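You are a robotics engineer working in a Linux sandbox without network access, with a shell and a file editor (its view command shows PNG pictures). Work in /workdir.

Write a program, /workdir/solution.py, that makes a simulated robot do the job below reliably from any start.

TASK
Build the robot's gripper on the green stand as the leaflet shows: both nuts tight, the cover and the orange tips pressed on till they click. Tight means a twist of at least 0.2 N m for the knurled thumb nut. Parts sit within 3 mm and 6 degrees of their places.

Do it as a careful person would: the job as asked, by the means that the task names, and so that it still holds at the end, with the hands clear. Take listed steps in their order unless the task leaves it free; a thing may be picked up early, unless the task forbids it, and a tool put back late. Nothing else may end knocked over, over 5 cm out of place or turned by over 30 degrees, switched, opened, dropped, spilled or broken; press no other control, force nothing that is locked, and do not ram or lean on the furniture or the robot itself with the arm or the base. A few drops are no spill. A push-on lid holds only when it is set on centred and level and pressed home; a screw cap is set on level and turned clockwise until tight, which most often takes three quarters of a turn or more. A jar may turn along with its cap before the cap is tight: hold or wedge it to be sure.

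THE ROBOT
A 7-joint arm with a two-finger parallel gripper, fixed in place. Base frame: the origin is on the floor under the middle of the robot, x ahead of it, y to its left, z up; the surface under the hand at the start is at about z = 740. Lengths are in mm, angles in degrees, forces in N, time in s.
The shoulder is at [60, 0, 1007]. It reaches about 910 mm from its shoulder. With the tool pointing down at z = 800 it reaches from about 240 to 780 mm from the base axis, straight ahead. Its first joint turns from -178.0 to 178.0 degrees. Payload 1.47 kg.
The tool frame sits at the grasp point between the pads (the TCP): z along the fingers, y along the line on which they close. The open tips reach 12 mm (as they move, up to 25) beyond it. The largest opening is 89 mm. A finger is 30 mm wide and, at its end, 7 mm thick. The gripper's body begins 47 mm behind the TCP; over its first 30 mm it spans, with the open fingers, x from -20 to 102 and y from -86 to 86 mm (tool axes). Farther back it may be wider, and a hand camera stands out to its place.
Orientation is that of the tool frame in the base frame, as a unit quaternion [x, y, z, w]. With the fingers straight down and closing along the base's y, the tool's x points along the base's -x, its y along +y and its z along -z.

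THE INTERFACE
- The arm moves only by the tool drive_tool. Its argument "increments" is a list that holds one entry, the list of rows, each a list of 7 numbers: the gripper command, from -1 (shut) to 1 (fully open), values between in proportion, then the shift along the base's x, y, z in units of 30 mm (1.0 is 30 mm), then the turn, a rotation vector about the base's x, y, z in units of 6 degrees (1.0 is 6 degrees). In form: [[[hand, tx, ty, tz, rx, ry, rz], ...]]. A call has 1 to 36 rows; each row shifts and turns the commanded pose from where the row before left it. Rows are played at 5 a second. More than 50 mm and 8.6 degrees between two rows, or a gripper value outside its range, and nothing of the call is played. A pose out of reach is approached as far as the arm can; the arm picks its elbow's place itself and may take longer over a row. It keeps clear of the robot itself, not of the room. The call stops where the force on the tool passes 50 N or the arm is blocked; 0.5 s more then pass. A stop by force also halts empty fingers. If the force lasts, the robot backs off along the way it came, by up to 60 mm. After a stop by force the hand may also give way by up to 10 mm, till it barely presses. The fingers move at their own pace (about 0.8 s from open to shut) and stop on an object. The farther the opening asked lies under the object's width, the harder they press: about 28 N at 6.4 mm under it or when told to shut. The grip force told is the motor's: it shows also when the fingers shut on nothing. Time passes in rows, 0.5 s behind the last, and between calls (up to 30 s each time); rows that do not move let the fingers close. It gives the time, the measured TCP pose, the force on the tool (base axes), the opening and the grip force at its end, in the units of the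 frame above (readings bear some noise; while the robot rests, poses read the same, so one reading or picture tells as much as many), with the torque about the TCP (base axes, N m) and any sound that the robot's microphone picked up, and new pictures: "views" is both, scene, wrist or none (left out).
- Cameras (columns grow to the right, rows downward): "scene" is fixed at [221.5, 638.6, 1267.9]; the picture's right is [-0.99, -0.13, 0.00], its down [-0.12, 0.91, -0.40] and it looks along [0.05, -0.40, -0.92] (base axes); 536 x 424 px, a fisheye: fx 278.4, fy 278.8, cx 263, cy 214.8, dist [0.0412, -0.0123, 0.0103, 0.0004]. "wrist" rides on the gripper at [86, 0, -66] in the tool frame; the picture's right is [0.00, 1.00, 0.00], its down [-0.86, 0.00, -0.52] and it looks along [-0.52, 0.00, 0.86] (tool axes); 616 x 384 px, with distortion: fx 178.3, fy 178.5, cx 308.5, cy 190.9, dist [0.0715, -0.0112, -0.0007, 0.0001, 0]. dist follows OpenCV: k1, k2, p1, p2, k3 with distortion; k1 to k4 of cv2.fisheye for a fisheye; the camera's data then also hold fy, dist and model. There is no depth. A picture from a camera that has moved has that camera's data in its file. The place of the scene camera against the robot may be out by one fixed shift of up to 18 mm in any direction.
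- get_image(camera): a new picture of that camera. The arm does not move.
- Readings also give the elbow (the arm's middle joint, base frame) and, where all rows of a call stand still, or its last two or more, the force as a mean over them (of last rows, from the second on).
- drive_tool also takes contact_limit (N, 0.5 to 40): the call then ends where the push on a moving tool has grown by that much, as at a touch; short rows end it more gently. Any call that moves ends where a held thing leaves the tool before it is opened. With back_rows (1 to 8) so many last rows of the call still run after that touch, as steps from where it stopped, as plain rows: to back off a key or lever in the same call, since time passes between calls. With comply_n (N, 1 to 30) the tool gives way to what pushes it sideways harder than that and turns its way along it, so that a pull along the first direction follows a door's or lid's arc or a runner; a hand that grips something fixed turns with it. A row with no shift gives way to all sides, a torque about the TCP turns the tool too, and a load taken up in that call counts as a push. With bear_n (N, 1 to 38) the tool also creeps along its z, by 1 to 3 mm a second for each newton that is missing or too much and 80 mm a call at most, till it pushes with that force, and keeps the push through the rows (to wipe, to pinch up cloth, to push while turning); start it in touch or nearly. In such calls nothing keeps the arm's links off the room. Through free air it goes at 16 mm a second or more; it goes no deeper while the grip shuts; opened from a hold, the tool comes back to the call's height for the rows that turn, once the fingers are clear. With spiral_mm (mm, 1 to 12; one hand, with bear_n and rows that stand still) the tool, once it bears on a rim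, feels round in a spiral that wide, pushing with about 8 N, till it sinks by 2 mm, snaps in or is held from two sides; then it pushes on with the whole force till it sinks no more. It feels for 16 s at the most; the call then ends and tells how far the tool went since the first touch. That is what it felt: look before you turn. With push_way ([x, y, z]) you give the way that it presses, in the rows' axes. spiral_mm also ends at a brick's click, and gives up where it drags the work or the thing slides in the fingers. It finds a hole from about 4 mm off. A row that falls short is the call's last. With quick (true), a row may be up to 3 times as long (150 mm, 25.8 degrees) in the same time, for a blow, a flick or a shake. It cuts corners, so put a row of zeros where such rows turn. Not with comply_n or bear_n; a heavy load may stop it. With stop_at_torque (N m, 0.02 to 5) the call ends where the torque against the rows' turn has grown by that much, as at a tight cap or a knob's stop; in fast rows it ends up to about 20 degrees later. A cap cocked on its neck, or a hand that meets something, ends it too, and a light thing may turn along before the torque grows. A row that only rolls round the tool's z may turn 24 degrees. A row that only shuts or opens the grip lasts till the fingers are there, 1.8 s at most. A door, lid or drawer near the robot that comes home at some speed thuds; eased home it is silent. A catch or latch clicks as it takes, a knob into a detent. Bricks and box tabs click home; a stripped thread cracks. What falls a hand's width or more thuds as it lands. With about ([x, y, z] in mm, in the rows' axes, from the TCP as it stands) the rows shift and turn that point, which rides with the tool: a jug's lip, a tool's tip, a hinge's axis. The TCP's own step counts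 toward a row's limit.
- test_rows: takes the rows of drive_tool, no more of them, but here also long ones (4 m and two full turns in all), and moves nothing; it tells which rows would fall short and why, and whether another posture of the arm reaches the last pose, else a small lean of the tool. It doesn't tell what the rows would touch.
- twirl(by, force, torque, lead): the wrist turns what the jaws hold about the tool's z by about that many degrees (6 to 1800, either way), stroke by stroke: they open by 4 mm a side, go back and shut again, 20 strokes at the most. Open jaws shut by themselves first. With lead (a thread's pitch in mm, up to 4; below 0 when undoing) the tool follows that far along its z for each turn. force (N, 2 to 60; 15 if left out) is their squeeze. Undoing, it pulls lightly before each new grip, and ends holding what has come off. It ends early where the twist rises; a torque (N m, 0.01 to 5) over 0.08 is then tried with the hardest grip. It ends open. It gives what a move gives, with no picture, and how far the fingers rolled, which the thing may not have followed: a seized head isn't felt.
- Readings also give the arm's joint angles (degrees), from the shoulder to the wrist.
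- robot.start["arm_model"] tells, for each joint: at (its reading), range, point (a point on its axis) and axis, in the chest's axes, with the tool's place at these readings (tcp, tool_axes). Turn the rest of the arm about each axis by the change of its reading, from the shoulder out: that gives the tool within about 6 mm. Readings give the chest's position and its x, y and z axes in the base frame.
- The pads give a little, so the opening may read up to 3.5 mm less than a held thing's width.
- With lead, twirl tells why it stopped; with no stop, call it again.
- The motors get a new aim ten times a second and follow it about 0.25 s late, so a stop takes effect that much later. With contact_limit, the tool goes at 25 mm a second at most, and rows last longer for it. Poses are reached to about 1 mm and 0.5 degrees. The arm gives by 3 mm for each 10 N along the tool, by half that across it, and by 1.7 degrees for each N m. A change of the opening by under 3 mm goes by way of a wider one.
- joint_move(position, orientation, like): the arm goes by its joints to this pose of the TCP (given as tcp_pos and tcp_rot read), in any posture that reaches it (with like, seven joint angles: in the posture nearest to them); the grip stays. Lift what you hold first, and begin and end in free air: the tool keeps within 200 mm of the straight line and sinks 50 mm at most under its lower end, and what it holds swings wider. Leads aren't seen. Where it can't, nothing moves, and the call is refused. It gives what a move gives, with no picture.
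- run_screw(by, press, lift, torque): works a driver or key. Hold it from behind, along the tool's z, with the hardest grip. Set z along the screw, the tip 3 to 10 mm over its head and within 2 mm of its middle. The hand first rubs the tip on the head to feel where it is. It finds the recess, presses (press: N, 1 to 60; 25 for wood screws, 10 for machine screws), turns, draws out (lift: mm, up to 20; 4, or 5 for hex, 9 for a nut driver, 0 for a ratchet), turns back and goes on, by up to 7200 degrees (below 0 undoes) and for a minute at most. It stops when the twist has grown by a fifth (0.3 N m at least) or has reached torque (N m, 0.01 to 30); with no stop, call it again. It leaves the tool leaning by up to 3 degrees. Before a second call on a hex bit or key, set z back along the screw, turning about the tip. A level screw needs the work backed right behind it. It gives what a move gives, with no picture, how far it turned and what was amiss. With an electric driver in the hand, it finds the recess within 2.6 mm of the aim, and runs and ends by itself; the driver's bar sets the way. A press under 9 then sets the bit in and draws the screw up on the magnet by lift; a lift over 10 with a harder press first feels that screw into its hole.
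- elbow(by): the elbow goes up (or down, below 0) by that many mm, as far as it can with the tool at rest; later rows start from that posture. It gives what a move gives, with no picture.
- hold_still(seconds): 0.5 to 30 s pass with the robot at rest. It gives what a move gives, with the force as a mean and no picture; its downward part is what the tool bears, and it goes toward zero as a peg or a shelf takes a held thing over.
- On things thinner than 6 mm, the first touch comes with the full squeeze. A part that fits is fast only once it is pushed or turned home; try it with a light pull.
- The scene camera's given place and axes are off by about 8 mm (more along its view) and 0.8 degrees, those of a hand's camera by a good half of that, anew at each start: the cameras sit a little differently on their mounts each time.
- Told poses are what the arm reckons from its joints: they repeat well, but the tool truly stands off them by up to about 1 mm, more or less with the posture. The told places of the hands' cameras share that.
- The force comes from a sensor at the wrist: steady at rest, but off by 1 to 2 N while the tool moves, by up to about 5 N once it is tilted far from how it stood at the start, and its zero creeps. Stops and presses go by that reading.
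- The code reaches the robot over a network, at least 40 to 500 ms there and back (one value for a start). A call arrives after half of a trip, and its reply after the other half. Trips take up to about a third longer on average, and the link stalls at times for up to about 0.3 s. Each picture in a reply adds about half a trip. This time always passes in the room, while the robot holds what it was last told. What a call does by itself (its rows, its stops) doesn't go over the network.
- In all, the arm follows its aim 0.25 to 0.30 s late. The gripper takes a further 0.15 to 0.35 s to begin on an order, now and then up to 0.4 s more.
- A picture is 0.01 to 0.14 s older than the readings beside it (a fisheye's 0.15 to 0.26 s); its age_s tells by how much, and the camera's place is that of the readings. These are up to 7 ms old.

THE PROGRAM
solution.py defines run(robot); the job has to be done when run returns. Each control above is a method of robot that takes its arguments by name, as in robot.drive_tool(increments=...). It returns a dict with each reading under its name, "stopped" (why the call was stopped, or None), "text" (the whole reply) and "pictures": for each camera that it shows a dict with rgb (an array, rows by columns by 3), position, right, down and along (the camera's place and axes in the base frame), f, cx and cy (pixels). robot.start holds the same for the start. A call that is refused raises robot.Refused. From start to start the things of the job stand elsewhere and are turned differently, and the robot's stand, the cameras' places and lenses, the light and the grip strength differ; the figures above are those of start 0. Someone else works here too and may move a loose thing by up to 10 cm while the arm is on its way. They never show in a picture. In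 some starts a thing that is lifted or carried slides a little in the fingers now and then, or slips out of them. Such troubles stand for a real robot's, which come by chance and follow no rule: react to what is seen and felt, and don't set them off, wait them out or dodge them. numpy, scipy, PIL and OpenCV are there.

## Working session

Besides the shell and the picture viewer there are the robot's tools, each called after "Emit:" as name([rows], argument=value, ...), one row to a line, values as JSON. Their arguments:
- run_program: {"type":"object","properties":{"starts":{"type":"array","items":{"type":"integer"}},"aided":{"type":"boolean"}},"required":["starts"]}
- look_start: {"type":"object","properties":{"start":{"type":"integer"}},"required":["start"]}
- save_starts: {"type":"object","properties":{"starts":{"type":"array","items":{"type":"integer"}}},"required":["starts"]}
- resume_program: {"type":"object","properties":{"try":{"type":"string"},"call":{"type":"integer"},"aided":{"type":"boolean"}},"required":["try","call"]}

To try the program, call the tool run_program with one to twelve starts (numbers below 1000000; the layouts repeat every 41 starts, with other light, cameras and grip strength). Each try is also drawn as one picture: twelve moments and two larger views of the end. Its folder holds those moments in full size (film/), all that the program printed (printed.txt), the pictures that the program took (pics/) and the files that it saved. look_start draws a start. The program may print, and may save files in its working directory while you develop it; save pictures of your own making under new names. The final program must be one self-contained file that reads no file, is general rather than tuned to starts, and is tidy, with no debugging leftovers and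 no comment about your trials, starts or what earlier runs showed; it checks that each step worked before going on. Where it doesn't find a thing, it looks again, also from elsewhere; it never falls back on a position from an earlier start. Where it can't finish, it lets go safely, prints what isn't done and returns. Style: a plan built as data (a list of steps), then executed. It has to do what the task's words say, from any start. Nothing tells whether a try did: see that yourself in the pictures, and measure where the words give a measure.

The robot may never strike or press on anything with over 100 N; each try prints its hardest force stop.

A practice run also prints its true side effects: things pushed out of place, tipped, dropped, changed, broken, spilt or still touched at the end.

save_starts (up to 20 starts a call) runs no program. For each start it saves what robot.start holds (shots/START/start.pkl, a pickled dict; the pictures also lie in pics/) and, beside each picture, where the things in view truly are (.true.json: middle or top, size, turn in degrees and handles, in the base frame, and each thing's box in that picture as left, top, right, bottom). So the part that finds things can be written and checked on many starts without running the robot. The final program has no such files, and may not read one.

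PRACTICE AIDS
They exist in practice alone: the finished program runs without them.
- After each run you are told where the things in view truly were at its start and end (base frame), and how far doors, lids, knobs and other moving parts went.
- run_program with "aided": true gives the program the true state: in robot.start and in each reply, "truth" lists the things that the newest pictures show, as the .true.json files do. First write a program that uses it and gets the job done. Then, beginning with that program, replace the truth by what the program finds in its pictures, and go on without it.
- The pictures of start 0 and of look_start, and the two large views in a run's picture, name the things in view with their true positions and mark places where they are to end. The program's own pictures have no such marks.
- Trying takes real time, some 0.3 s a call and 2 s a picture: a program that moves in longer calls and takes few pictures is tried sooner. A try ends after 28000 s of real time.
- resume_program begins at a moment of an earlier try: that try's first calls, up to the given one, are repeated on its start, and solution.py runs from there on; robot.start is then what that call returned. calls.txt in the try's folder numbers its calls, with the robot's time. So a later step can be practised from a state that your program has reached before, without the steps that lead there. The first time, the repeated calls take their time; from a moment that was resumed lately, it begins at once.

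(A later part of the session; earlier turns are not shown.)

```bash
cd /workdir; cat dev/g_bench.py dev/h_grasp.py
```

```text
from f_parts import *
# ---------------------------------------------------------------- the bench

SURE = 0.3      # the share of a thing's edges that pictures must confirm


@dataclass(eq=False)
class Thing:
    shape: Shape
    pose: np.ndarray
    kind: Kind = None
    loose: bool = False

    @property
    def middle(self):
        return carried(self.pose, self.shape.middle)

    def distance(self, points):
        return self.shape.distance(carried(inverse(self.pose), points))

    def covers(self, ground, margin):
        """Which points of the bench top lie under this thing or within a margin of it."""
        covered = norm(ground - self.middle) < self.shape.radius + 20
        covered[covered] = np.minimum(*(self.distance(ground[covered] + z * UP) for z in (6, 16))) < margin
        return covered


def ground_grid(xs, ys):
    return np.stack(np.meshgrid(xs, ys, [0.0]), -1)[:, :, 0]


def best_patch(yaws, step, layers):
    """The cell and yaw at which rectangles collect most of their maps; layers are (map, half size, centre)."""
    reach = int(max(norm(np.add(half, np.abs(centre))) for _, half, centre in layers) / step) + 1
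    offsets = ground_grid(*[np.arange(-reach, reach + 1) * step] * 2)
    best = (-np.inf, None, None)
    for yaw in yaws:
        local = carried(level(yaw=-yaw), offsets)[..., :2]
        score = sum(cv2.filter2D(np.float32(values), -1, np.float32((np.abs(local - centre) < half).all(-1)),
                                 borderType=cv2.BORDER_CONSTANT) for values, half, centre in layers)
        if score.max() > best[0]:
            best = (score.max(), np.unravel_index(score.argmax(), score.shape), yaw)
    return best[1:]


def find_stand(view):
    """The stand's pose in one picture, or None."""
    grid = ground_grid(*[np.arange(-700, 701, 5.0)] * 2) + [*view.eye[:2], TABLE + 15]
    green, wood, grey = (view.shows(colour, grid) * 1.0 for colour in ("green", "wood", "grey"))
    near_green = cv2.boxFilter(green, -1, (41, 41), normalize=False) > 25
    layers = [(2 * green - 2.5 * wood - ~near_green, (125, 50), (0, 0)), (0.1 * grey - 2 * green, (100, 28), (0, 0)),
              (0.5 * wood, (145, 70), (0, 0))]
    cell, yaw = best_patch(range(0, 180, 4), 5, layers)
    where = scan(STAND, level(z=TABLE), [view], grid[cell], 24, 3, yaw + np.arange(-8, 9, 2))[1]
    where = refine(STAND, where, [view])
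    return where if near_green[cell] and support(STAND, where, [view])[0] > 0.12 else None


def nearest_views(views, point, count):
    """The pictures that show a point best."""
    around = point + 20 * np.array([[0, 0, 0], [1, 0, 0], [-1, 0, 0], [0, 1, 0], [0, -1, 0]])

    def merit(view):
        sight = view.eye - point
        return view.open[view.cells(view.project(around))].mean() ** 2 * sight[2] / norm(sight) ** 2

    return sorted(views, key=merit, reverse=True)[:count]


class Bench:
    """What stands where. Its frame is the stand's, with y pointing away from the robot."""
    CELL = 4.0

    def __init__(self, stand):
        self.frame = stand
        self.things = [Thing(STAND, stand)]
        self.room = []
        self.local = ground_grid(np.arange(-720, 721, self.CELL), np.arange(-400, 481, self.CELL))
        self.grid = carried(stand, self.local)
        self.top = self.bare = np.ones(self.grid.shape[:2], bool)

    def map_room(self, views):
        """Finds the leaflet and the bench's edges; beyond its ends and its back, walls are assumed."""
        wood = np.any([view.shows("wood", self.grid) for view in views], axis=0)
        self.bare = ndimage.binary_opening(wood, iterations=2)
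        x, y = self.local[..., 0], self.local[..., 1]
        left, right = x[0, self.bare.sum(0) > 30][[0, -1]]
        front, back = y[self.bare.sum(1) > 30, 0][[0, -1]]
        covered = np.where(self.bare, -1.0, 1.0) * (y > 10) * (np.abs(x) < 400) * ~self.things[0].covers(self.grid, 4)
        layers = [(2 * covered, (210, 16), (0, 16)), (-covered, (230, 26), (0, 6))]
        cell, yaw = best_patch(range(-20, 21), self.CELL, layers)
        leaflet = scan(LEAFLET, level(z=TABLE), views, self.grid[cell], 24, 2, bearing(self.frame[:, 0]) + yaw + np.arange(-2, 2.1))[1]
        walls = (level(left, 0, 0, 180), level(right), level(0, back, 0, 90))
        self.room = [Thing(LEAFLET, refine(LEAFLET, leaflet, views))] + [Thing(WALL, self.frame @ wall) for wall in walls]
        self.top = (y > front) & ~np.any([thing.covers(self.grid, 0) for thing in self.room], axis=0)

    def clearance(self, points, ignore=None, limit=30.0):
        """How far points stay from everything above the bench top, up to a limit."""
        least, low, high = limit, points.min(0), points.max(0)
        for thing in self.things + self.room:
            if thing is not ignore and norm(thing.middle - thing.middle.clip(low, high)) < thing.shape.radius + least:
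                local = carried(inverse(thing.pose), points)
                near = local[(np.abs(local - thing.shape.middle) < thing.shape.size / 2 + least).all(1)]
                if len(near):
                    least = max(0.0, min(least, thing.shape.distance(near).min()))
        return least

    def parts(self, kind):
        return [thing for thing in self.things if thing.kind is kind]

    def neighbours(self, point, ignore=None):
        return [thing for thing in self.things
                if thing is not ignore and norm(thing.middle - point) < thing.shape.radius + 60]

    def cell(self, points):
        index = np.round((carried(inverse(self.frame), points) - self.local[0, 0]) / self.CELL).astype(int)
        return index[..., 1].clip(0, len(self.grid) - 1), index[..., 0].clip(0, len(self.grid[0]) - 1)

    def colour_share(self, views, colour, points, free):
        """For each point, the share of the pictures that show a colour there in front of free bench top."""
        hits, total = 0, 0.1
        for view in views:
            sight = view.eye - points
            behind = points - sight * (points[:, 2:] - TABLE) / sight[:, 2:]
            cells = view.cells(view.project(points))
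            weight = view.open[cells] * free[self.cell(behind)] * (sight[:, 2] / norm(sight)) ** 3
            hits, total = hits + weight * view.colours[colour][cells], total + weight
        return hits / total

    def seeds(self, kind, views, area, heights):
        """Places in an area, outside the known things, where the kind's colour gathers; the likeliest first."""
        free = self.top & ~np.any([thing.covers(self.grid, 4) for thing in self.things], axis=0)
        area = area & free
        blur = (4 if kind.colour == "grey" else kind.shape.size[:2].min() / 4) / self.CELL
        score = np.zeros(area.shape)
        for height in heights:
            layer = np.zeros(area.shape)
            layer[area] = self.colour_share(views, kind.colour, self.grid[area] + height * UP, free)
            score = np.maximum(score, cv2.GaussianBlur(layer, (0, 0), blur))
        peaks = (score == ndimage.maximum_filter(score, 9)) & (score > 0.25)
        prominence = score - 0.6 * cv2.GaussianBlur(score, (0, 0), 5 * blur)
        return list(self.grid[peaks][np.argsort(-prominence[peaks])][:16 if kind.colour == "grey" else 5])

    def rate(self, kind, where, views, freedom=None, ignore=None, reaches=(4, 3, 2, 2)):
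        """Fits a kind near a pose; gives the support that the pictures lend it, and the pose."""
        views = nearest_views(views, carried(where, kind.shape.middle), 5)
        others = self.neighbours(where[:3, 3], ignore)
        freedom = freedom or (FLAT if kind.symmetry or 5 < tilt_of(where) < 175 else SLIDE)
        where = refine(kind.shape, where, views, freedom, reaches, others)
        inner = carried(where, kind.shape.filling[:100])
        clash = max(np.mean(thing.distance(inner) < -1.5) for thing in others + self.room)
        share, length = support(kind.shape, where, views, others)
        return share * length / (length + 30) * (clash < 0.04 and inner[:, 2].min() > TABLE - 2), where

    def candidates(self, kind, views, seeds, rests):
        """The rated poses of a kind about some places, in each of some resting poses; the best first."""
        rated = []
        for seed, rest in product(seeds, rests):
            near = nearest_views(views, seed + 20 * UP, 4)
            period = kind.symmetry if abs(rest[2, 2]) > 0.99 else 360
            yaws = np.arange(0, period or 1, min(12, 220 / kind.shape.radius))
            half = np.clip(0.7 * kind.shape.radius, 15, 40)
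            rated.append(self.rate(kind, scan(kind.shape, raised(rest, seed[2]), near, seed, half, 2.5, yaws)[1], views))
        return sorted(rated, key=lambda pair: -pair[0])

    def adopt(self, kind, count, rated, views):
        """Enters the well supported candidates that do not overlap, up to a count; gives the new things."""
        found = []
        for score, where in rated:
            if len(found) < count and score > SURE and self.rate(kind, where, views, reaches=())[0] > SURE:
                found.append(Thing(kind.shape, where, kind, loose=True))
                self.things.append(found[-1])
        return found

    def search(self, kind, count, views, area, rests):
        """Finds up to so many things of a kind on an area of the bench top."""
        heights = {top + rest[2, 3] if rest[2, 2] > 0.99 else round(carried(rest, kind.shape.middle)[2])
                   for rest in rests for top in kind.tops}
        return self.adopt(kind, count, self.candidates(kind, views, self.seeds(kind, views, area, heights), rests), views)

    def search_holder(self, count, views):
        seats = [holder.pose @ seat for holder in self.parts(HOLDER) for seat in DOWEL_SEATS]
        return self.adopt(DOWEL, count, sorted((self.rate(DOWEL, seat, views) for seat in seats), key=lambda pair: -pair[0]), views)

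    def prop_cover(self):
        """Enters the rest that a raised cover lies on."""
        for cover in self.parts(COVER):
            if cover.loose and tilt_of(cover.pose) < 3 and cover.pose[2, 3] > TABLE + 8:
                self.things.append(Thing(COVER_REST, raised(cover.pose, -COVER.lift)))

    def recover(self, kind, views, area, point):
        """Finds one part that has been moved or has fallen, however it lies."""
        rests = resting_poses(kind)
        if kind is DOWEL:
            self.things = [thing for thing in self.things if thing.kind is not HOLDER]
            self.search(HOLDER, 1, views, area, rests[:1])
            if self.search_holder(1, views):
                return True
        found = self.search(kind, 1, views, area, rests + [level(z=kind.lift)] * (kind.lift > 0))
        if kind is COVER:
            self.prop_cover()
        return found

    def relocate(self, part, views):
        """The support for a known part in new pictures, and its corrected pose."""
        return self.rate(part.kind, part.pose, views, ignore=part)

    def free_spots(self, part, shoulder):
        """Bare places within easy reach that leave room around a part; the best first."""
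        taken = np.any([thing.covers(self.grid, 0) for thing in self.things if thing is not part], axis=0)
        room = ndimage.distance_transform_edt(self.top & (self.bare | part.covers(self.grid, 9)) & ~taken) * self.CELL
        merit = (np.minimum(room - part.shape.radius, 55) - 0.03 * norm(self.grid - part.middle)
                 - 0.5 * (np.abs(norm((self.grid - shoulder)[..., :2]) - 500) - 130).clip(0))
        peaks = merit == ndimage.maximum_filter(merit, 15)
        return self.grid[peaks][np.argsort(-merit[peaks])][:3]
from g_bench import *
# ---------------------------------------------------------------- choosing grasps and routes

COMING = ((14, 0), (8, 1.5), (28, 2))       # how much wider than a part the hand opens, and what that costs
LEAVING = ((10, 0), (6, 1))


@dataclass(eq=False)
class Hold:
    """The tool's pose in the frame of a part: as it comes, and once the pads have squared the part up."""
    approach: np.ndarray
    tool: np.ndarray
    width: float
    tilt: float
    cost: float


@dataclass
class Stance:
    """A part's pose, and how far the hand opens around it there."""
    cost: float = np.inf
    where: np.ndarray = None
    opening: int = 0


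@dataclass
class Grasp:
    hold: Hold
    pick: Stance
    put: Stance
    direct: bool            # the part goes straight to its place, not to a spot where it is gripped anew


@lru_cache(maxsize=None)
def holds(kind):
    """All ways to hold a kind; the first is from straight above."""
    found = []
    tilts = [0] + [sign * tilt for tilt in (10, 18, 26, 36, 48, 64, 116, 154) for sign in (1, -1)]
    sides = (0, 180) if kind.symmetry == 360 else (0,)
    shifts, skews = (0, -5, 5, -10, 10), (0, -10, 10, -20, 20)
    for (rank, grip), side, tilt, shift, skew in product(enumerate(kind.grips), sides, tilts, shifts, skews):
        depth = grip.pinch - grip.tips
        pinch = level(z=grip.pinch, yaw=grip.yaw + side) @ pose(turn=(0, tilt, 0)) @ DOWN
        back = level(shift, 0, (min(depth, 7) if tilt else depth) - tip_reach(grip.width))
        lean = pose(turn=(skew, 0, 0)) @ level(z=np.tan(np.radians(abs(skew))) * grip.width / 4)
        cost = 1.5 * rank + bool(tilt) + 0.04 * shift ** 2 + 0.8 * abs(skew)
        found.append(Hold(pinch @ lean @ back, pinch @ back, grip.width, abs(tilt), cost))
    return sorted(found, key=lambda hold: hold.cost + 0.05 * hold.tilt)


@lru_cache(maxsize=None)
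def part_points(kind):
    return skin(kind.shape.solids, 8)


class Planner:
    """Finds poses and paths in which the hand is within reach and clear of what stands on the bench."""

    def __init__(self, arm, bench):
        self.arm, self.bench = arm, bench

    def crowding(self, points, ignore=None):
        """Zero for points with ample room at their sides, infinite for points that touch something."""
        if points[:, 2].min() < TABLE + 1 or self.bench.clearance(points, ignore, 2) < 1:
            return np.inf
        return 0.2 * (7 - self.bench.clearance(points + 6 * UP, ignore, 7)) ** 2

    def stance(self, part, tool, width, poses, slacks, bound=np.inf):
        """The best of a part's poses for a tool pose in its frame, if it costs less than a bound."""
        best = Stance(bound)
        strains = [self.arm.strain(where @ tool) for where in poses] if bound > 0 else []
        for index, (slack, extra) in product(np.argsort(strains), slacks):
            where, opening, cost = poses[index], round(width + slack), strains[index] + extra
            if cost < best.cost and part.shape.distance(carried(tool, hand_points(opening))).min() > 1:
                hand = np.vstack([hand_points(opening), hand_points(round(width))])
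                cost += self.crowding(carried(where @ tool, hand), part)
                if cost < best.cost:
                    best = Stance(cost, where, opening)
        return best if best.opening else Stance()

    def parking(self, part):
        """Poses at free spots in which a part may be put down: upright, or on its side if it is upside down."""
        kind, rests = part.kind, resting_poses(part.kind)
        inverted = min(tilt_of(twin) for twin in twins(kind, part.pose)) > 120
        rests = [rest for rest in rests if 80 < tilt_of(rest) < 100] if inverted else rests[:1]
        poses = [level(*spot, yaw) @ rest for spot in self.bench.free_spots(part, self.arm.shoulder)
                 for rest in rests for yaw in range(0, 360, 30)]
        poses = [where for where in poses if self.bench.clearance(carried(where, part_points(kind)), part, 12) > 10]
        return [twin for where in poses for twin in (twins(kind, where)[::6] if inverted else [where])]

    def grasp(self, part, step, place):
        """The best way to take a part to its place, or else to a spot where it can be gripped better."""
        kind, best, least = part.kind, None, np.inf
        picks, places, spots = twins(kind, part.pose), twins(kind, place), None
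        plain = holds(kind)[0]
        detour = 7 + min(self.stance(part, plain.tool, plain.width, places, LEAVING).cost, 20)
        for hold in holds(kind):
            pick = self.stance(part, hold.approach, hold.width, picks, COMING, least - hold.cost)
            cost = hold.cost + pick.cost
            if cost >= least:
                continue
            if hold is plain or (step.fixing != "screw" and hold.tilt < 40 and np.allclose(hold.approach, hold.tool)):
                put = self.stance(part, hold.tool, hold.width, places, LEAVING, least - cost)
                if put.opening:
                    best, least = Grasp(hold, pick, put, True), cost + put.cost
            if cost + detour < least:
                spots = self.parking(part) if spots is None else spots
                put = self.stance(part, hold.tool, hold.width, spots, LEAVING, least - cost - detour)
                if put.opening:
                    best, least = Grasp(hold, pick, put, False), cost + detour + put.cost
        return best

    def headroom(self, tool, points, floor):
        """How far a pose has to rise for its points to clear everything; infinite if that does not help."""
        points = carried(tool, points)
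        for lift in max(0, TABLE + floor - points[:, 2].min()) + np.arange(0, 200, 10):
            if self.bench.clearance(points + lift * UP, limit=12) > 10:
                return lift
        return np.inf

    def path(self, corners, points, floor):
        """Straight legs through some poses, raised over whatever is in the way; None if that does not help."""
        poses, spin = [self.arm.tool], self.arm.reading["joint angles"][6]
        for corner in corners:
            poses += self.arm.line(poses[-1], corner, 25, start_spin=spin if len(poses) == 1 else None)
        lifts = [0] + [self.headroom(tool, points, floor) for tool in poses[1:-1]] + [0]
        if not np.isfinite(lifts).all():
            return None
        heights = ndimage.maximum_filter1d([tool[2, 3] + lift for tool, lift in zip(poses, lifts)], 3)
        heights = (heights - 15 * np.abs(np.subtract.outer(*[range(len(poses))] * 2))).max(1)
        poses = [raised(tool, height - tool[2, 3]) for tool, height in zip(poses, heights)]
        climb = self.arm.line(self.arm.tool, poses[0], 14, start_spin=spin)
        return climb + poses[1:] + self.arm.line(poses[-1], corners[-1], 14)

    def route(self, goal, points, floor):
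        """Poses to a goal that keep points of the tool frame clear and above a floor: directly, or by the stand's front."""
        ends = (self.arm.tool, goal)
        hub = carried(self.bench.frame, np.array([0, -90, 0])) * [1, 1, 0] + (ends[0] + goal)[2, 3] / 2 * UP
        swung = [level(yaw=self.arm.azimuth(hub) - self.arm.azimuth(end[:3, 3])) @ end for end in ends]
        detours = [[], [tool_pose(hub, *split(end)) for end in swung], [tool_pose(hub, *split(end)) for end in ends],
                   [tool_pose(hub, split(end)[0]) for end in swung]]
        best, fewest = None, np.inf
        for detour in detours:
            poses = self.path(detour + [goal], points, floor)
            beyond = sum(np.isinf(self.arm.strain(tool, 0)) for tool in poses) if poses else np.inf
            if beyond < fewest:
                best, fewest = poses, beyond
            if not beyond:
                break
        return best

    def viewpoint(self, eye):
        """A tool pose that puts the camera near a point and makes it look down, or None."""
        outward = self.arm.azimuth(eye)
        tool = tool_pose((0, 0, 0), outward - 180, lean_toward(outward, np.clip((self.arm.distance(eye) - 400) / 6, 0, 31)))
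        tool[:3, 3] = eye - carried(tool, WRIST_CAMERA)
        tool[:3, 3] += heading(outward) * max(0, 280 - self.arm.distance(tool[:3, 3]))
        inward = self.bench.frame[:3, 3] * [1, 1, 0] - heading(outward) * 150 - tool[:3, 3] * [1, 1, 0]
        for share in np.arange(0, 0.6, 0.1):
            trial = level(*inward * share) @ tool
            if np.isfinite(self.arm.strain(trial)) and self.bench.clearance(carried(trial, hand_points(8))) > 25:
                return trial
        return None
```

```bash
cd /workdir; cat dev/i_job.py; cat dev/hook.py dev/build.py dev/tr.py dev/t_det.py
```

```text
from h_grasp import *
# ---------------------------------------------------------------- the job

TOUCH = 4.0         # N: a push of this much ends a gentle move
ABOVE_PARTS = 72    # mm over the bench: the empty hand passes over every loose part


class Setback(Exception):
    """Something went otherwise than planned; the step can be tried again."""


class Stuck(Exception):
    """The job cannot be finished."""


class Job:
    def __init__(self, robot):
        self.robot = robot
        self.arm = Arm(robot)
        self.bench = self.planner = None
        self.load = None            # the part in the hand
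        self.held = None            # its pose in the tool frame
        self.missing = []           # kinds of parts that are not where they were, each with its last known place

    # ------------------------------------------------------------ getting about

    def travel(self, goal, opening=None):
        arm = self.arm
        points = hand_points(round(max(arm.opening, opening or 0)))
        if self.load:
            points = np.vstack([points, carried(self.held, part_points(self.load.kind))])
        poses = self.planner.route(goal, points, 22 if self.load else ABOVE_PARTS)
        if poses is None:
            raise Setback("there is no clear way for the hand")
        if opening:
            arm.order = opening
        arrived = arm.follow(poses)
        self.check_load()
        if not arrived or norm((goal - arm.tool)[:3, 3]) > 15:
            raise Setback(f"the hand did not get through ({arm.reading['stopped']})")

    def hover_over(self, tool, top):
        """A pose raised until the fingertips are over a height and over all loose parts."""
        lowest = carried(tool, hand_points(20))[:, 2].min()
        return raised(tool, max(TABLE + ABOVE_PARTS, top + 10) - lowest)

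    def look_from(self, eyes):
        views = []
        for tool in filter(lambda tool: tool is not None, map(self.planner.viewpoint, eyes)):
            try:
                self.travel(tool, 8)
                views.append(self.arm.look())
            except Setback:
                self.arm.rise(15)
        return views

    # ------------------------------------------------------------ finding things

    def locate_stand(self):
        """Finds the stand, and from pictures all round it the true place of the camera."""
        arm = self.arm
        home, stand = arm.tool, find_stand(View(self.robot.start, arm.camera))
        for swing in (25, -25, 50, -50):
            if stand is None:
                arm.move(level(*arm.shoulder, swing) @ level(*-arm.shoulder) @ home)
                stand = find_stand(arm.look())
        if stand is None:
            raise Stuck("the green stand is not in sight")
        if stand[:2, 1] @ (stand[:2, 3] - arm.shoulder[:2]) < 0:
            stand = stand @ level(yaw=180)
        above = carried(stand, np.array([0, -60, 260]))
        outward = arm.azimuth(above)
        arm.order = 8
        arm.move(tool_pose(above, outward - 180 - np.clip(arm.reading["joint angles"][6], -130, 130)))
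        arm.move(tool_pose(above, outward - 180, lean_toward(outward, 15)))
        arm.raise_elbow()
        views = [arm.look()]
        stand = refine(STAND, scan(STAND, level(z=TABLE), views, stand[:2, 3], 24, 3, [bearing(stand[:, 0])])[1], views)
        for spin, height in ((0, 150), (-120, 110), (-60, 150), (60, 150), (120, 110)):
            yaw = arm.azimuth(stand[:3, 3]) - 180 - spin
            if not arm.move(tool_pose(stand[:3, 3] + height * UP + 50 * heading(yaw), yaw)):
                raise Stuck("the hand met something above the stand")
            views.append(arm.look())
        self.bench = Bench(calibrate(STAND, stand, views))
        self.planner = Planner(arm, self.bench)
        return views

    def survey(self):
        """Pictures of the whole work area, in a round trip along its front and its back."""
        columns = np.arange(-290, 391, 170)
        eyes = [(x, 60, 240) for x in columns[::-1]] + [(x, -130, 240) for x in columns]
        return self.look_from(carried(self.bench.frame, np.roll(eyes, -2, axis=0)))

    def take_stock(self):
        views = self.locate_stand()
        bench = self.bench
        bench.map_room(views)
        views += self.survey()
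        bench.map_room(views)
        area = norm((bench.grid - self.arm.shoulder)[..., :2]) < 950
        for kind in (HOUSING, COVER, HOLDER, RING, PINION, TIP, CHUCK, JAW, FINGER, NUT):
            count = sum(step.kind is kind for step in PLAN) or (4 if kind is CHUCK else 1)
            bench.search(kind, count, views, area, [level(z=kind.lift)])
        bench.search_holder(2, views)
        bench.prop_cover()

    def seek(self, kind, point):
        """Looks for a part about a point, from ever more places."""
        bench, views = self.bench, []
        for radius, height, count in ((60, 190, 3), (150, 230, 5), (None, None, None)):
            if radius:
                ring = [heading(self.arm.azimuth(point) + 180 + 360 * index / count) for index in range(count)]
                views += self.look_from([*point[:2], TABLE + height] + radius * np.array(ring))
            else:
                views += self.survey()
            area = norm((bench.grid - point)[..., :2]) < (radius or 900) + 100
            if bench.recover(kind, views, area, point):
                return
        raise Stuck(f"the {kind.name} is not to be found")

    def lose(self, part, point):
        if part in self.bench.things:
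            self.bench.things.remove(part)
        self.missing.append((part.kind, point))

    def confirm(self, part, views):
        """Corrects a part's pose from new pictures; gives how far it was off."""
        before = part.pose
        score, where = self.bench.relocate(part, views)
        if score < SURE:
            self.lose(part, part.middle)
            raise Setback(f"the {part.kind.name} is not where it was")
        part.pose = where
        return norm(carried(where, part.shape.corners) - carried(before, part.shape.corners)).max()

    # ------------------------------------------------------------ handling parts

    def check_load(self):
        if self.load and self.arm.opening < self.width - 6:
            part, self.load = self.load, None
            self.lose(part, carried(self.arm.tool @ self.held, part.shape.middle))
            raise Setback(f"the {part.kind.name} slipped out of the fingers")

    def approach(self, part, step):
        """Chooses a grasp and hovers over the part, until a close picture agrees with the plan."""
        for _ in range(3):
            grasp = self.planner.grasp(part, step, self.bench.frame @ step.place)
            if grasp is None:
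                raise Stuck(f"the hand cannot get at the {part.kind.name}")
            twin = inverse(part.pose) @ grasp.pick.where
            top = carried(part.pose, part.shape.corners)[:, 2].max()
            self.travel(self.hover_over(grasp.pick.where @ grasp.hold.approach, top), grasp.pick.opening)
            if self.confirm(part, [self.arm.look()]) < 3:
                return grasp, twin
        raise Setback(f"the {part.kind.name} does not keep still")

    def pick(self, part, step):
        arm = self.arm
        grasp, twin = self.approach(part, step)
        hold = grasp.hold
        goal = part.pose @ twin @ hold.approach
        pinch = np.array([0, 0, tip_reach(hold.width)])
        arm.align(raised(goal, arm.tool[2, 3] - goal[2, 3]), pinch)
        arm.sink(arm.tool[2, 3] - goal[2, 3] - 2, TOUCH, 5)
        if arm.tool[2, 3] - goal[2, 3] > 4:
            self.lose(part, part.middle)
            raise Setback(f"the fingers met something on the way to the {part.kind.name}")
        if self.confirm(part, [arm.look()]) > 3:
            raise Setback(f"the {part.kind.name} has shifted")
        goal = part.pose @ twin @ hold.approach
        arm.align(goal, pinch)
        arm.grip(0)
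        arm.stay(2)
        if abs(arm.opening - hold.width) > 3.5:
            arm.grip(grasp.pick.opening)
            self.lose(part, part.middle)
            raise Setback(f"the fingers did not get the {part.kind.name}")
        self.bench.things.remove(part)
        self.load, self.width = part, hold.width
        self.held = level(*carried(inverse(arm.tool), goal[:3, 3]) * [1, 0, 1]) @ inverse(hold.tool)
        arm.rise(10, 5)
        self.check_load()
        return grasp

    def present(self, where):
        """Brings the load to a pose, allowing for how a picture shows it to sit in the fingers."""
        arm = self.arm
        self.travel(where @ inverse(self.held))
        view = arm.look()
        self.check_load()
        self.held = inverse(view.tool) @ fit_in_hand(self.load.shape, view.tool @ self.held, view)
        aligned = arm.align(where @ inverse(self.held), self.held[:3, 3])
        self.check_load()
        if not aligned:
            raise Setback(f"the {self.load.kind.name} could not be brought into line")

    def gap(self, where):
        """How far the load is above a pose."""
        self.check_load()
        return (self.arm.tool @ self.held - where)[2, 3]

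    def let_go(self, opening, free_push):
        """Takes the push off the load, opens and rises clear of it."""
        arm, part = self.arm, self.load
        arm.rise(np.clip((arm.push - free_push - 1) / 3.3, 0, 6))
        part.pose, self.load = arm.tool @ self.held, None
        self.bench.things.append(part)
        arm.grip(opening)
        arm.move(self.hover_over(arm.tool, carried(part.pose, part.shape.corners)[:, 2].max()), 8)

    def park(self, stance):
        """Puts the load down on the bench."""
        part = self.load
        self.present(raised(stance.where, 10))
        free_push = self.arm.push
        self.arm.sink(self.gap(stance.where) + 4, TOUCH - 1)
        self.check_load()
        self.let_go(stance.opening, free_push)
        part.pose = stance.where

    def insert(self, step, stance):
        """Lowers the load into its place, feeling for the way in if it does not go by itself."""
        arm, part, where = self.arm, self.load, stance.where
        depth = step.entry - step.place[2, 3]
        left = {"seat": 1.5, "click": depth - 5, "screw": depth + 1.5}[step.fixing]
        self.present(raised(where, depth + 4))
        free_push = arm.push
        arm.sink(self.gap(where) + 3, TOUCH)
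        force = 15 if step.fixing == "click" else 8
        for feel in ({}, {"spiral_mm": 4}):
            if self.gap(where) > left:
                arm.stay(5, bear_n=force, push_way=[0, 0, -1], **feel)
        if self.gap(where) > left:
            arm.rise(depth + 8 - self.gap(where), 5)
            raise Setback(f"the {part.kind.name} did not go in")
        if step.fixing == "screw":
            self.tighten()
        self.let_go(max(stance.opening, arm.opening), free_push)
        if step.fixing == "screw":
            arm.raise_elbow()
        part.pose, part.loose = where, False

    def tighten(self):
        arm = self.arm
        arm.stay(4, bear_n=4)
        for _ in range(5):
            arm.take(self.robot.twirl(by=1800, force=15, torque=0.3, lead=1.25))
            if "torque asked for" in str(arm.reading["stopped"]):
                return
        raise Stuck("the thumb nut does not get tight")

    def press(self, part):
        """Pushes a part home with the shut fingertips."""
        arm = self.arm
        top = carried(part.pose, part.shape.corners)[:, 2].max()
        tool = level(z=part.shape.size[2] + tip_reach(0)) @ DOWN
        stance = self.planner.stance(part, raised(tool, 8), 0, twins(part.kind, level(*part.pose[:2, 3], top - part.shape.size[2], bearing(part.pose[:, 0]))), ((1, 0),))
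        goal = stance.where @ raised(tool, 16)
        arm.grip(0)
        self.travel(goal)
        arm.align(goal, np.zeros(3))
        arm.sink(32, 20, 2)
        arm.move(self.hover_over(arm.tool, top + 10), 8)
        arm.grip(50)

    def inspect(self, part):
        """Checks in a picture that a part sits in its place."""
        score, where = self.bench.rate(part.kind, part.pose, [self.arm.look()], ignore=part)
        print("  inspect", part.kind.name, round(score, 2), (inverse(part.pose) @ where)[:2, 3].round(1), self.arm.clicks)

    def settle_down(self):
        """After a setback: puts down what the hand holds, and finds what is missing."""
        if self.load:
            spots = self.planner.parking(self.load)
            stance = self.planner.stance(self.load, inverse(self.held), self.width, spots, LEAVING)
            if not stance.opening:
                raise Stuck(f"there is no place to put the {self.load.kind.name} down")
            self.park(stance)
        while self.missing:
            self.seek(*self.missing.pop())

    def carry_out(self, step):
        for _ in range(8):
            try:
                self.settle_down()
                parts = [part for part in self.bench.parts(step.kind) if part.loose]
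                if not parts:
                    self.seek(step.kind, self.bench.frame[:3, 3])
                    continue
                part = min(parts, key=lambda part: norm(part.middle - self.arm.tool[:3, 3]))
                grasp = self.pick(part, step)
                if not grasp.direct:
                    self.park(grasp.put)
                    continue
                self.insert(step, grasp.put)
                if step.fixing == "click":
                    self.press(part)
                self.inspect(part)
                return
            except Setback as setback:
                print(f"Setback: {setback}.")
        raise Stuck(f"the {step.kind.name} could not be fitted")

    def withdraw(self):
        """Puts down what the hand still holds, and takes the hand away from the work."""
        arm = self.arm
        if self.load:
            arm.sink(arm.tool[2, 3] - TABLE, TOUCH)
            self.let_go(self.width + 10, arm.push)
        if self.bench:
            away = carried(self.bench.frame, np.array([0, -120, 260]))
            self.travel(tool_pose(away, arm.azimuth(away) - 180))


def run(robot):
    job, done = Job(robot), 0
    try:
        job.take_stock()
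        for step in PLAN:
            job.carry_out(step)
            done += 1
        print("The gripper is built.")
    except (Stuck, robot.Refused) as trouble:
        print(f"Stopped: {trouble}. Not done: {', '.join(step.kind.name for step in PLAN[done:])}.")
    try:
        job.withdraw()
    except (Setback, robot.Refused):
        job.arm.rise(60)
import pickle as _pk, time as _tm, builtins as _bi, traceback as _tb
_run = run
_log = open('log.txt', 'w', buffering=1)
_J = {}
def _say(*a):
    _bi.print(*a, file=_log)
def print(*a):
    _say('##', *a)
    if not str(a[0]).startswith(' '): _bi.print(*a)
def _loc(m):
    j = _J.get('job')
    if j is None or j.bench is None: return m[:3, 3].round(1).tolist()
    q = inverse(j.bench.frame) @ m
    return '%s y%.1f t%.1f' % (q[:3, 3].round(1).tolist(), bearing(q[:, 0]), min(tilt_of(q), 180 - tilt_of(q)))
_KEYS = {'dowel pin': 'dowel pin', 'centring ring': 'centring ring', 'housing': 'housing', 'thumb nut': 'thumb nut', 'pinion': 'pinion', 'jaw': 'jaw', 'cover': 'gripper cover', 'finger': 'gripper finger', 'orange tip': 'grip tip'}
def _truth(kind, where):
    j = _J['job']; c = carried(where, kind.shape.middle)
    ts = [t for t in j.arm.reading.get('truth') or [] if _KEYS.get(kind.name, '?') in t['name']]
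    if not ts: return ''
    t = min(ts, key=lambda t: norm(np.array(t['centre']) - c)); p = kind.symmetry or 1e-6
    return 'TRUTH d%s yaw%.1f tilt%s' % ((j.bench.frame[:3, :3].T @ (np.array(t['centre']) - c)).round(1).tolist(), wrapped((t['yaw'] - bearing(where[:, 0])) * 360 / p) * p / 360, t.get('tilt'))
class _Robot:
    def __init__(s, r): s.r = r; s.start = r.start; s.Refused = r.Refused; s.n = 0
    def __getattr__(s, name):
        def call(**k):
            r = getattr(s.r, name)(**k); s.n += 1
            extra = [l[:150] for l in r['text'].split('\n') if not l.startswith(('time', 'tcp_', 'wrist_f', 'ft_t', 'grip_w', 'finger_f', 'joint', 'elbow', 'chest', 'mean f', 'stops so'))]
            if 'tcp_pos' in r:
                T = pose(r['tcp_pos'], Rotation.from_quat(r['tcp_rot']).as_rotvec(degrees=True))
                _say(s.n, r['time'], name[:5], len(k['increments'][0]) if 'increments' in k else '', {a: b for a, b in k.items() if a not in ('increments', 'push_way')} or '', _loc(T), 'F', r['wrist_force'], 'w', r['grip_width'], 'j7', r['joint angles'][6], ' | '.join(extra))
            if r.get('pictures'):
                _pk.dump({a: (({'wrist': dict(b['wrist'])}) if a == 'pictures' else b) for a, b in r.items()}, open('v%03d.pkl' % s.n, 'wb'))
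            return r
        return call
def _wrap(cls, name, after):
    old = getattr(cls, name)
    def new(self, *a, **k):
        out = old(self, *a, **k)
        try: after(self, out, *a)
        except Exception: _say(_tb.format_exc())
        return out
    setattr(cls, name, new)
def _state(j, tag):
    b = j.bench
    _pk.dump(dict(frame=b.frame, mount=j.arm.camera.mount, wood=j.arm.camera.wood, bare=b.bare, top=b.top, room=[t.pose for t in b.room], held=j.held, load=j.load and j.load.kind.name,
                  things=[(t.kind.name if t.kind else 'stand' if t.shape is STAND else 'rest', t.pose, t.loose) for t in b.things]), open('s%03d%s.pkl' % (j.robot.n, tag), 'wb'))
_wrap(Job, '__init__', lambda j, o, r: _J.update(job=j))
_wrap(Job, 'take_stock', lambda j, o: ([_say('## thing', t.kind.name, _loc(t.pose)) for t in j.bench.things if t.kind], _state(j, '')))
_wrap(Bench, 'relocate', lambda b, o, part, views: _say('## relocate', part.kind.name, round(o[0], 2), (o[1] - part.pose)[:3, 3].round(1).tolist(), _truth(part.kind, o[1])))
_wrap(Bench, 'adopt', lambda b, o, kind, count, rated, views: _say('## adopt', kind.name, len(o), ' | '.join('%.2f %s' % (s, _loc(w)) for s, w in rated[:count + 2])))
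_wrap(Planner, 'grasp', lambda p, g, part, step, place: _say('## grasp', part.kind.name, _loc(part.pose), g and 'direct %s tilt %d w%d h%.1f p%.1f q%.1f' % (g.direct, g.hold.tilt, g.hold.width, g.hold.cost, g.pick.cost, g.put.cost)))
_wrap(Job, 'lose', lambda j, o, *a: _state(j, ''))
_wrap(Job, 'inspect', lambda j, o, part: (_say('## placed', part.kind.name, _truth(part.kind, part.pose)), _state(j, '')))
_wrap(Job, 'gap', lambda j, o, w: _say('## gap %.1f' % o, (_J['job'].bench.frame[:3, :3].T @ (j.arm.tool @ j.held - w)[:3, 3])[:2].round(1).tolist()))
_fit = fit_in_hand
def fit_in_hand(shape, where, view):
    j = _J['job']; _state(j, ''); _say('## hand', j.load.kind.name, _truth(j.load.kind, where), 'tool x', (j.bench.frame[:3, :3].T @ view.tool[:3, 0]).round(1).tolist())
    return _fit(shape, where, view)
def run(robot):
    t = _tm.process_time()
    try: _run(_Robot(robot))
    except Exception: print(_tb.format_exc())
    _say('cpu', _tm.process_time() - t)
import glob,re,sys
parts=[re.sub(r'^from [a-z]_\w+ import \*\n','\n\n',open(f).read()) for f in sorted(glob.glob('/workdir/dev/[a-i]_*.py'))]
s=''.join(parts)
if 'dev' in sys.argv: s+='\n\n'+open('/workdir/dev/hook.py').read()
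open('/workdir/solution.py','w').write(s)
from i_job import *
import pickle,glob,sys,time
from t_stand import draw
KINDS={k.name:k for k in (DOWEL,RING,HOUSING,NUT,PINION,JAW,COVER,FINGER,TIP,HOLDER,CHUCK)}
def rundir(r,s): return f'/workdir/runs/{r:03d}_start{s}'
def state(d,n=None):
    fs=sorted(glob.glob(d+'/s[0-9]*.pkl')); f=fs[0] if n is None else [f for f in fs if int(f.split('/')[-1][1:4])<=n][-1]
    z=pickle.load(open(f,'rb')); cam=Camera.__new__(Camera); cam.mount=z['mount']; cam.wood=z['wood']; cam.calibrated=True
    b=Bench(z['frame']); b.bare=z['bare']; b.top=z['top']; b.room=[Thing(sh,p) for sh,p in zip((LEAFLET,WALL,WALL,WALL),z['room'])]
    b.things=[Thing(STAND,p) if k=='stand' else Thing(COVER_REST,p) if k=='rest' else Thing(KINDS[k].shape,p,KINDS[k],l) for k,p,l in z['things']]
    return b,cam,z
def readings(d,lo=0,hi=9999): return {int(f[-7:-4]):pickle.load(open(f,'rb')) for f in sorted(glob.glob(d+'/v*.pkl')) if lo<=int(f[-7:-4])<=hi}
def bright(im): return (255*(im/255.)**0.65).astype(np.uint8)
def crop(v,items,p,half=70,scale=3):
    im=bright(draw(v,items,scale)); u=(v.project(p)+.5)*scale
    return cv2.getRectSubPix(im,(2*half*scale,)*2,tuple(u.tolist()))
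from tl import *
from g_bench import *
NAMES={'ring':RING,'dowel pin':DOWEL,'housing':HOUSING,'pinion':PINION,'jaw':JAW,'gripper finger':FINGER,'gripper cover':COVER,'thumb nut':NUT,'grip tip':TIP,'dowel block':HOLDER}
if __name__=='__main__':
  for s in map(int,sys.argv[1:]):
    D,V,S,P,T=load(s); V=V[1:]; t0=time.time(); b=Bench(S)
    for vs in (V[:6],V):
        b.map_room(vs); print('start',s,[(carried(inverse(S),t.pose[:3,3])[:2].round().tolist(),round(bearing((inverse(S)@t.pose)[:,0]))) for t in b.room], b.local[b.top][:,1].min())
    P=[(NAMES[k],w) for k,_,w in P]+[(CHUCK,level(*t['centre'][:2],740)) for t in T if 'chuck' in t['name']]
    ad=b.adopt
    def spy(kind,count,rated,views):
        o=[]
        for sc,w in rated[:count+3]:
            e=min([(norm((w-q)[:2,3]),wrapped((bearing(w[:,0])-bearing(q[:,0]))*360/kind.symmetry)*kind.symmetry/360 if kind.symmetry else 0) for kk,q in P if kk is kind],default=(999,0))
            o.append('%s%.2f %s'%('*' if e[0]<3 and abs(e[1])<8 else ' ',sc,carried(inverse(S),w[:3,3])[:2].round().astype(int)))
        print('  %-14s'%kind.name,len(rated),' | '.join(o)); ad(kind,count,rated,views)
    b.adopt=spy
    for kind,n in ((HOUSING,1),(COVER,1),(HOLDER,1),(RING,1),(PINION,1),(TIP,2),(CHUCK,3),(JAW,2),(FINGER,2),(NUT,2)):
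        b.search(kind,n,V,(norm(b.grid[...,:2]-[60,0])<900)&(np.abs(b.local[...,0])<(600 if kind is CHUCK else 500)),[level(z=kind.lift)])
    print(time.time()-t0)
```

```bash
cd /workdir; cat dev/tl.py dev/tt.py dev/t_stand.py; ls runs | tail -20; ls runs/016_start34 | head -50; cut -c1-220 runs/016_start34/log.txt | head -60
```

```text
from e_arm import *
import pickle,glob,time,sys
from t_stand import find_stand,draw,ST
SH={'ring':(ring_shape(),0),'dowel pin':(dowel_shape(),0),'housing':(housing_shape(),0),'pinion':(pinion_shape(),0),'jaw':(jaw_shape(),-19),'gripper finger':(finger_shape(),0),'gripper cover':(cover_shape(),0),'thumb nut':(nut_shape(),0),'grip tip':(tip_shape(),0),'dowel block':(holder_shape(),0)}
def load(s):
    D=pickle.load(open(sorted(glob.glob(f'../runs/*_start{s}/data.pkl'))[-1],'rb')); cam=Camera(D[0]['pictures']['wrist']); V=[View(d,cam) for d in D]
    S=find_stand(V[0])[2]
    if S[:2,1]@(S[:2,3]-[60,0])<0: S=S@level(yaw=180)
    S=calibrate(ST,S,[v for v,d in zip(V,D) if d['tag'] in('cal','over')])
    for v in V: v.mask_hand()
    T=[]
    for d in D:
        for t in d['truth']:
            if not any(t['name']==q['name'] and norm(np.array(t['centre'])-q['centre'])<3 for q in T): T.append(t)
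    P=[]
    for t in T:
        for k,(sh,dx) in SH.items():
            if k in t['name'] and 'marker' not in t['name']: P.append((k,sh,level(*t['centre'][:2],t['foot_top_z'][0],t['yaw'])@level(dx)))
    return D,V,S,P,T
if __name__=='__main__':
  for s in map(int,sys.argv[1:]):
    t=time.time(); D,V,S,P,T=load(s); m=V[0].camera.mount
    print(s,S[:2,3].round(1),round(bearing(S[:,0]),2),m[:3,3].round(1),turn_of(m).round(2),round(time.time()-t,1))
    print('  ',[(refine(ST,S,[v])-S)[:2,3].round(1).tolist() for v in V[1:7]])
    for k,sh,w in P:
        vs=sorted(V[1:],key=lambda v:norm(v.eye-w[:3,3]))[:6]; r=refine(sh,w,vs); print('   %-15s'%k,(r-w)[:2,3].round(1),round(wrapped(bearing(r[:,0])-bearing(w[:,0])),1),np.round(support(sh,r,vs),2).tolist())
from tl import *
import json
STANDS=pickle.load(open('/workdir/tmp/stands.pkl','rb'))
def layout(s):
    S=STANDS[s]
    if S[:2,1]@(S[:2,3]-[60,0])<0: S=S@level(yaw=180)
    T=[]
    for c in ('scene','wrist'):
        j=json.load(open(f'/workdir/shots/{s}/pics/000_{c}.true.json')); j=j if isinstance(j,list) else j.get('things',j)
        for t in j:
            if not any(t['name']==q['name'] and norm(np.array(t['centre'])-q['centre'])<3 for q in T): T.append(t)
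    return S,T
if __name__=='__main__':
    for s in range(40):
        S,T=layout(s); d=pickle.load(open(f'../shots/{s}/start.pkl','rb')); o=[]
        for t in T:
            if any(k in t['name'] for k in SH) and 'marker' not in t['name']:
                p=carried(inverse(S),np.array(t['centre'])); r=norm(np.array(t['centre'][:2])-[60,0])
                if p[0]>385 or p[0]<-345 or p[1]>125 or r>700 or r<260: o.append('%s(%d,%d r%d)'%(t['name'].split()[-1],p[0],p[1],r))
        print(s,len([t for t in T if any(k in t['name'] for k in SH) and 'marker' not in t['name']]),carried(inverse(S),np.array(d['tcp_pos']))[:2].round().astype(int),*o)
from d_view import *
import pickle,time,sys
ST=stand_shape()
def share(view,colour,points):
    c=view.cells(view.project(points)); o=view.open[c]
    return (view.colours[colour][c]&o).sum()/max(o.sum(),1), o.mean()
def find_stand(view):
    eye=view.eye; g=np.arange(-700,701,5.); P=np.stack(np.meshgrid(g+eye[0],g+eye[1],[TABLE+15]),-1)[:,:,0]
    c=view.cells(view.project(P)); green=(view.colours['green'][c]&view.open[c]).astype(np.float32)
    grey=(view.colours['grey'][c]&view.open[c]).astype(np.float32); wood=(view.colours['wood'][c]&view.open[c]).astype(np.float32); op=view.open[c].astype(np.float32)
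    k=np.arange(-32,33)*5.; K=np.stack(np.meshgrid(k,k),-1); best=[]
    for yaw in range(0,180,4):
        q=np.abs(K@level(yaw=yaw)[:2,:2]); base=(q<[125,50]).all(-1); plate=(q<[100,28]).all(-1); halo=(q<[145,70]).all(-1)&~base
        f=lambda a,k:cv2.filter2D(a,-1,k.astype(np.float32))
        s=f(green,base&~plate)*2-f(wood,base)*2+f(wood,halo)*0.5+f(grey,plate)*0.1
        s=np.where(f(green,base)>40,s,-1e9)
        i=np.unravel_index(s.argmax(),s.shape); best.append((s.max(),yaw,P[i]))
    s,yaw,p=max(best,key=lambda b:b[0])
    sc,w=scan(ST,level(z=TABLE),[view],p,24,3,yaw+np.arange(-8,9,2))
    w=refine(ST,w,[view]); return s,sc,w
def draw(view,items,scale=1):
    im=cv2.resize(view.rgb[:,:,::-1]//np.where(view.open,1,2)[...,None].astype(np.uint8),None,fx=scale,fy=scale,interpolation=cv2.INTER_CUBIC)
    for sh,w in items:
        for u in view.outline(sh,w)[1]: cv2.circle(im,tuple(((u+.5)*scale).astype(int).clip(-999,9999).tolist()),0 if scale<2 else 1,(0,0,255),-1)
    return im
if __name__=='__main__':
    ims=[]; out={}
    for s in range(40):
        d=pickle.load(open(f'../shots/{s}/start.pkl','rb')); t=time.time(); cam=Camera(d['pictures']['wrist']); v=View(d,cam); a,sc,w=find_stand(v); su=support(ST,w,[v]); out[s]=w
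        print(s,cam.wood.round(2),round(a),round(sc),w[:2,3].round(),round(bearing(w[:,0]),1),np.round(su,2),'r',round(norm(w[:2,3]-[60,0])),round(time.time()-t,1))
        im=cv2.resize(draw(v,[(ST,w)]),(385,240),interpolation=cv2.INTER_AREA); cv2.putText(im,str(s),(4,20),0,0.6,(0,255,255),1); ims.append(im)
    cv2.imwrite('../tmp/a.png',np.vstack([np.hstack(ims[i:i+5]) for i in range(0,40,5)])); pickle.dump(out,open('../tmp/stands.pkl','wb'))
005_start24
006_start24
007_start24
008_start24
009_start24
010_start24
011_start24
012_start24
013_start24
014_start24
015_start1
015_start14
015_start23
015_start27
015_start30
015_start34
016_start1
016_start14
016_start27
016_start34
calls.txt
film
film.png
log.txt
pics
printed.txt
s030.pkl
solution.py
v004.pkl
v006.pkl
v008.pkl
v010.pkl
v012.pkl
v014.pkl
v016.pkl
v018.pkl
v020.pkl
v022.pkl
v024.pkl
v026.pkl
v028.pkl
v030.pkl
v032.pkl
v034.pkl
v036.pkl
1 3.7 drive 9  [526.5, 51.2, 1000.8] F [0.3, -0.1, -0.2] w 8.8 j7 -123.9 
2 9.1 drive 20  [526.7, 51.0, 1000.3] F [0.4, -0.3, 0.5] w 8.8 j7 3.4 
3 10.1 elbow  {'by': 300} [526.7, 51.1, 1000.4] F [0.3, -0.4, 0.5] w 8.8 j7 3.4 out of reach, approached as far as the arm can: row 1
4 11.1 drive 2 {'views': 'wrist'} [526.7, 51.1, 1000.4] F [0.3, -0.3, 0.5] w 8.8 j7 3.4 
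5 12.6 drive 4  [484.8, 116.5, 890.5] F [-0.1, 0.0, 0.1] w 8.8 j7 -0.2 
6 13.6 drive 2 {'views': 'wrist'} [484.0, 116.7, 890.0] F [0.2, 0.0, -0.1] w 8.8 j7 0.0 
7 17.9 drive 18  [569.4, 95.4, 851.1] F [0.2, -0.3, -0.1] w 8.8 j7 -127.0 
8 18.9 drive 2 {'views': 'wrist'} [569.1, 95.0, 850.8] F [0.2, -0.2, -0.1] w 8.8 j7 -126.9 
9 21.4 drive 9  [519.0, 82.2, 890.0] F [0.3, -0.2, -0.5] w 8.8 j7 -66.1 
10 22.4 drive 2 {'views': 'wrist'} [519.0, 82.4, 889.7] F [0.2, 0.1, 0.0] w 8.8 j7 -66.1 
11 26.6 drive 18  [497.3, 165.1, 889.5] F [0.1, 0.3, -0.3] w 8.8 j7 64.3 
12 27.6 drive 2 {'views': 'wrist'} [497.7, 165.0, 889.5] F [0.1, 0.1, 0.0] w 8.8 j7 64.1 
13 30.1 drive 9  [545.5, 178.5, 850.3] F [0.2, -0.3, 0.1] w 8.8 j7 119.5 
14 31.1 drive 2 {'views': 'wrist'} [545.4, 178.5, 849.9] F [0.4, -0.3, 0.2] w 8.8 j7 119.3 
15 37.9 drive 24  [15.8, 34.8, 141.1] y36.7 t29.3 F [0.0, -0.1, 1.3] w 8.8 j7 -1.2 
16 39.0 drive 2 {'views': 'wrist'} [15.9, 34.8, 141.1] y36.8 t29.3 F [-0.1, -0.1, 1.2] w 8.8 j7 -1.2 
17 41.6 drive 10  [-167.7, 2.5, 162.3] y49.8 t8.6 F [0.3, -0.2, 0.3] w 8.8 j7 -1.0 
18 42.7 drive 2 {'views': 'wrist'} [-168.3, 2.3, 161.8] y49.8 t8.6 F [0.2, 0.0, 0.1] w 8.8 j7 -1.0 
19 44.7 drive 7  [-237.5, -56.9, 173.8] y70.6 t0.3 F [0.2, -0.2, 0.1] w 8.8 j7 -17.4 
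20 45.7 drive 2 {'views': 'wrist'} [-237.5, -57.2, 173.7] y70.6 t0.3 F [0.0, -0.3, -0.2] w 8.8 j7 -17.4 
21 47.4 drive 5  [-239.8, -65.7, 173.6] y51.8 t0.2 F [0.2, -0.3, -0.3] w 8.8 j7 -1.3 
22 48.4 drive 2 {'views': 'wrist'} [-239.7, -65.4, 173.8] y51.8 t0.2 F [0.3, -0.2, -0.3] w 8.8 j7 -1.3 
23 50.5 drive 7  [-165.1, -153.5, 173.7] y28.2 t0.4 F [0.1, -0.2, 0.1] w 8.8 j7 3.7 
24 51.5 drive 2 {'views': 'wrist'} [-165.3, -153.3, 173.8] y28.3 t0.5 F [0.2, 0.0, 0.1] w 8.8 j7 3.7 
25 54.0 drive 9  [-12.0, -151.4, 154.9] y18.6 t14.1 F [0.1, 0.0, 0.3] w 8.8 j7 2.7 
26 55.0 drive 2 {'views': 'wrist'} [-12.3, -151.3, 155.0] y18.6 t14.1 F [0.2, -0.5, 0.6] w 8.8 j7 2.7 
27 57.1 drive 7  [83.2, -108.8, 138.9] y13.7 t31.2 F [0.2, -0.4, 0.7] w 8.8 j7 23.2 
28 58.1 drive 2 {'views': 'wrist'} [83.3, -108.9, 138.8] y13.7 t31.2 F [0.2, -0.4, 0.9] w 8.8 j7 23.2 
29 60.2 drive 7  [58.0, -3.3, 138.5] y28.4 t30.8 F [0.0, -0.2, 1.1] w 8.8 j7 13.2 
30 61.2 drive 2 {'views': 'wrist'} [58.0, -3.5, 138.7] y28.3 t30.8 F [0.1, -0.1, 1.0] w 8.8 j7 13.2 
## adopt housing 0 0.19 [-276.9, -314.9, 0.0] y44.9 t0.0 | 0.17 [-192.8, 116.8, 0.0] y100.0 t0.0 | 0.14 [-242.1, -287.4, 0.0] y46.0 t0.0
## adopt cover 0 0.19 [-155.6, 176.6, 12.0] y102.9 t0.0 | 0.14 [-22.8, -328.2, 12.0] y72.6 t0.0
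## adopt dowel block 1 0.30 [176.6, -143.0, -0.0] y106.1 t0.0 | 0.29 [176.7, -143.5, -0.0] y106.3 t0.0 | 0.20 [-140.6, 162.7, 0.0] y104.5 t0.0
## adopt centring ring 0 0.18 [69.0, -249.2, 0.0] y20.0 t0.0 | 0.15 [16.3, 320.3, 0.0] y20.0 t0.0
## adopt pinion 0 0.22 [69.5, -262.2, 0.0] y20.0 t0.0 | 0.14 [14.2, 301.6, 0.0] y20.0 t0.0
## adopt orange tip 0 0.28 [32.1, -196.9, 0.0] y107.2 t0.0 | 0.20 [-102.9, -247.5, 0.0] y114.2 t0.0
## adopt collet chuck 0 0.29 [-207.6, -243.5, 0.0] y20.0 t0.0 | 0.22 [141.4, -88.2, 0.0] y20.0 t0.0 | 0.19 [-219.0, -318.4, 0.0] y20.0 t0.0 | 0.17 [-158.2, 79.2, 0.0] y20.0 t0.0 | 0.17 [-158.7, 72.3, 0.0] y20.0 t0.0 | 0.
## adopt jaw 0 0.29 [-223.6, -397.7, 0.0] y-172.8 t0.0 | 0.24 [186.7, -195.2, 0.0] y-75.1 t0.0 | 0.22 [-255.4, 127.9, 0.0] y-67.4 t0.0 | 0.22 [-0.6, -63.4, 0.0] y-164.6 t0.0
## adopt finger 0 0.24 [149.6, -176.6, 0.0] y-168.9 t0.0 | 0.21 [-189.4, -325.1, 0.0] y17.3 t0.0 | 0.21 [-167.4, -222.7, 0.0] y133.1 t0.0 | 0.20 [-73.9, -70.3, 0.0] y20.2 t0.0
## adopt thumb nut 0 0.25 [192.4, -203.1, 0.0] y20.0 t0.0 | 0.25 [193.2, -202.6, 0.0] y20.0 t0.0 | 0.24 [129.5, -32.5, 0.0] y20.0 t0.0 | 0.24 [-42.1, -76.5, 0.0] y20.0 t0.0
## adopt dowel pin 0 0.00 [181.7, -164.5, 5.0] y106.1 t0.0 | 0.00 [169.0, -120.0, 5.0] y106.1 t0.0
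## thing dowel block [176.6, -143.0, -0.0] y106.1 t0.0
31 93.8 drive 10  [-112.9, -78.8, 114.5] y35.0 t7.0 F [0.1, -0.2, 0.0] w 8.8 j7 -2.3 
32 94.9 drive 2 {'views': 'wrist'} [-112.6, -78.7, 114.6] y35.0 t7.0 F [-0.1, 0.0, 0.2] w 8.8 j7 -2.3 
33 97.0 drive 7  [6.4, -52.8, 95.5] y29.3 t22.0 F [-0.1, -0.2, 0.9] w 8.8 j7 0.5 
34 98.0 drive 2 {'views': 'wrist'} [6.1, -52.6, 95.9] y29.3 t22.1 F [-0.1, -0.3, 0.7] w 8.8 j7 0.5 
35 99.8 drive 6  [-46.7, 25.1, 96.6] y39.9 t22.4 F [0.3, -0.5, 0.8] w 8.8 j7 3.9 
36 100.8 drive 2 {'views': 'wrist'} [-46.6, 24.8, 96.7] y39.9 t22.4 F [0.0, -0.4, 0.7] w 8.8 j7 3.8 
## adopt dowel block 0 0.00 [111.1, 28.9, 0.0] y104.2 t0.0
## adopt dowel pin 0 
## adopt dowel pin 1 0.51 [-82.4, -82.0, 5.9] y103.9 t90.0 | 0.45 [-78.5, -87.7, 0.0] y20.0 t0.0 | 0.31 [103.0, -59.4, 5.9] y-76.5 t90.0
## grasp dowel pin [-82.4, -82.0, 5.9] y103.9 t90.0 None
## Stopped: the hand cannot get at the dowel pin. Not done: dowel pin, dowel pin, centring ring, housing, thumb nut, thumb nut, pinion, jaw, jaw, cover, finger, finger, orange tip, orange tip.
37 113.3 drive 14  [0.6, -121.2, 259.4] y21.9 t0.2 F [0.5, -0.3, 0.1] w 8.8 j7 -0.1 
cpu 50.722383603000004
```

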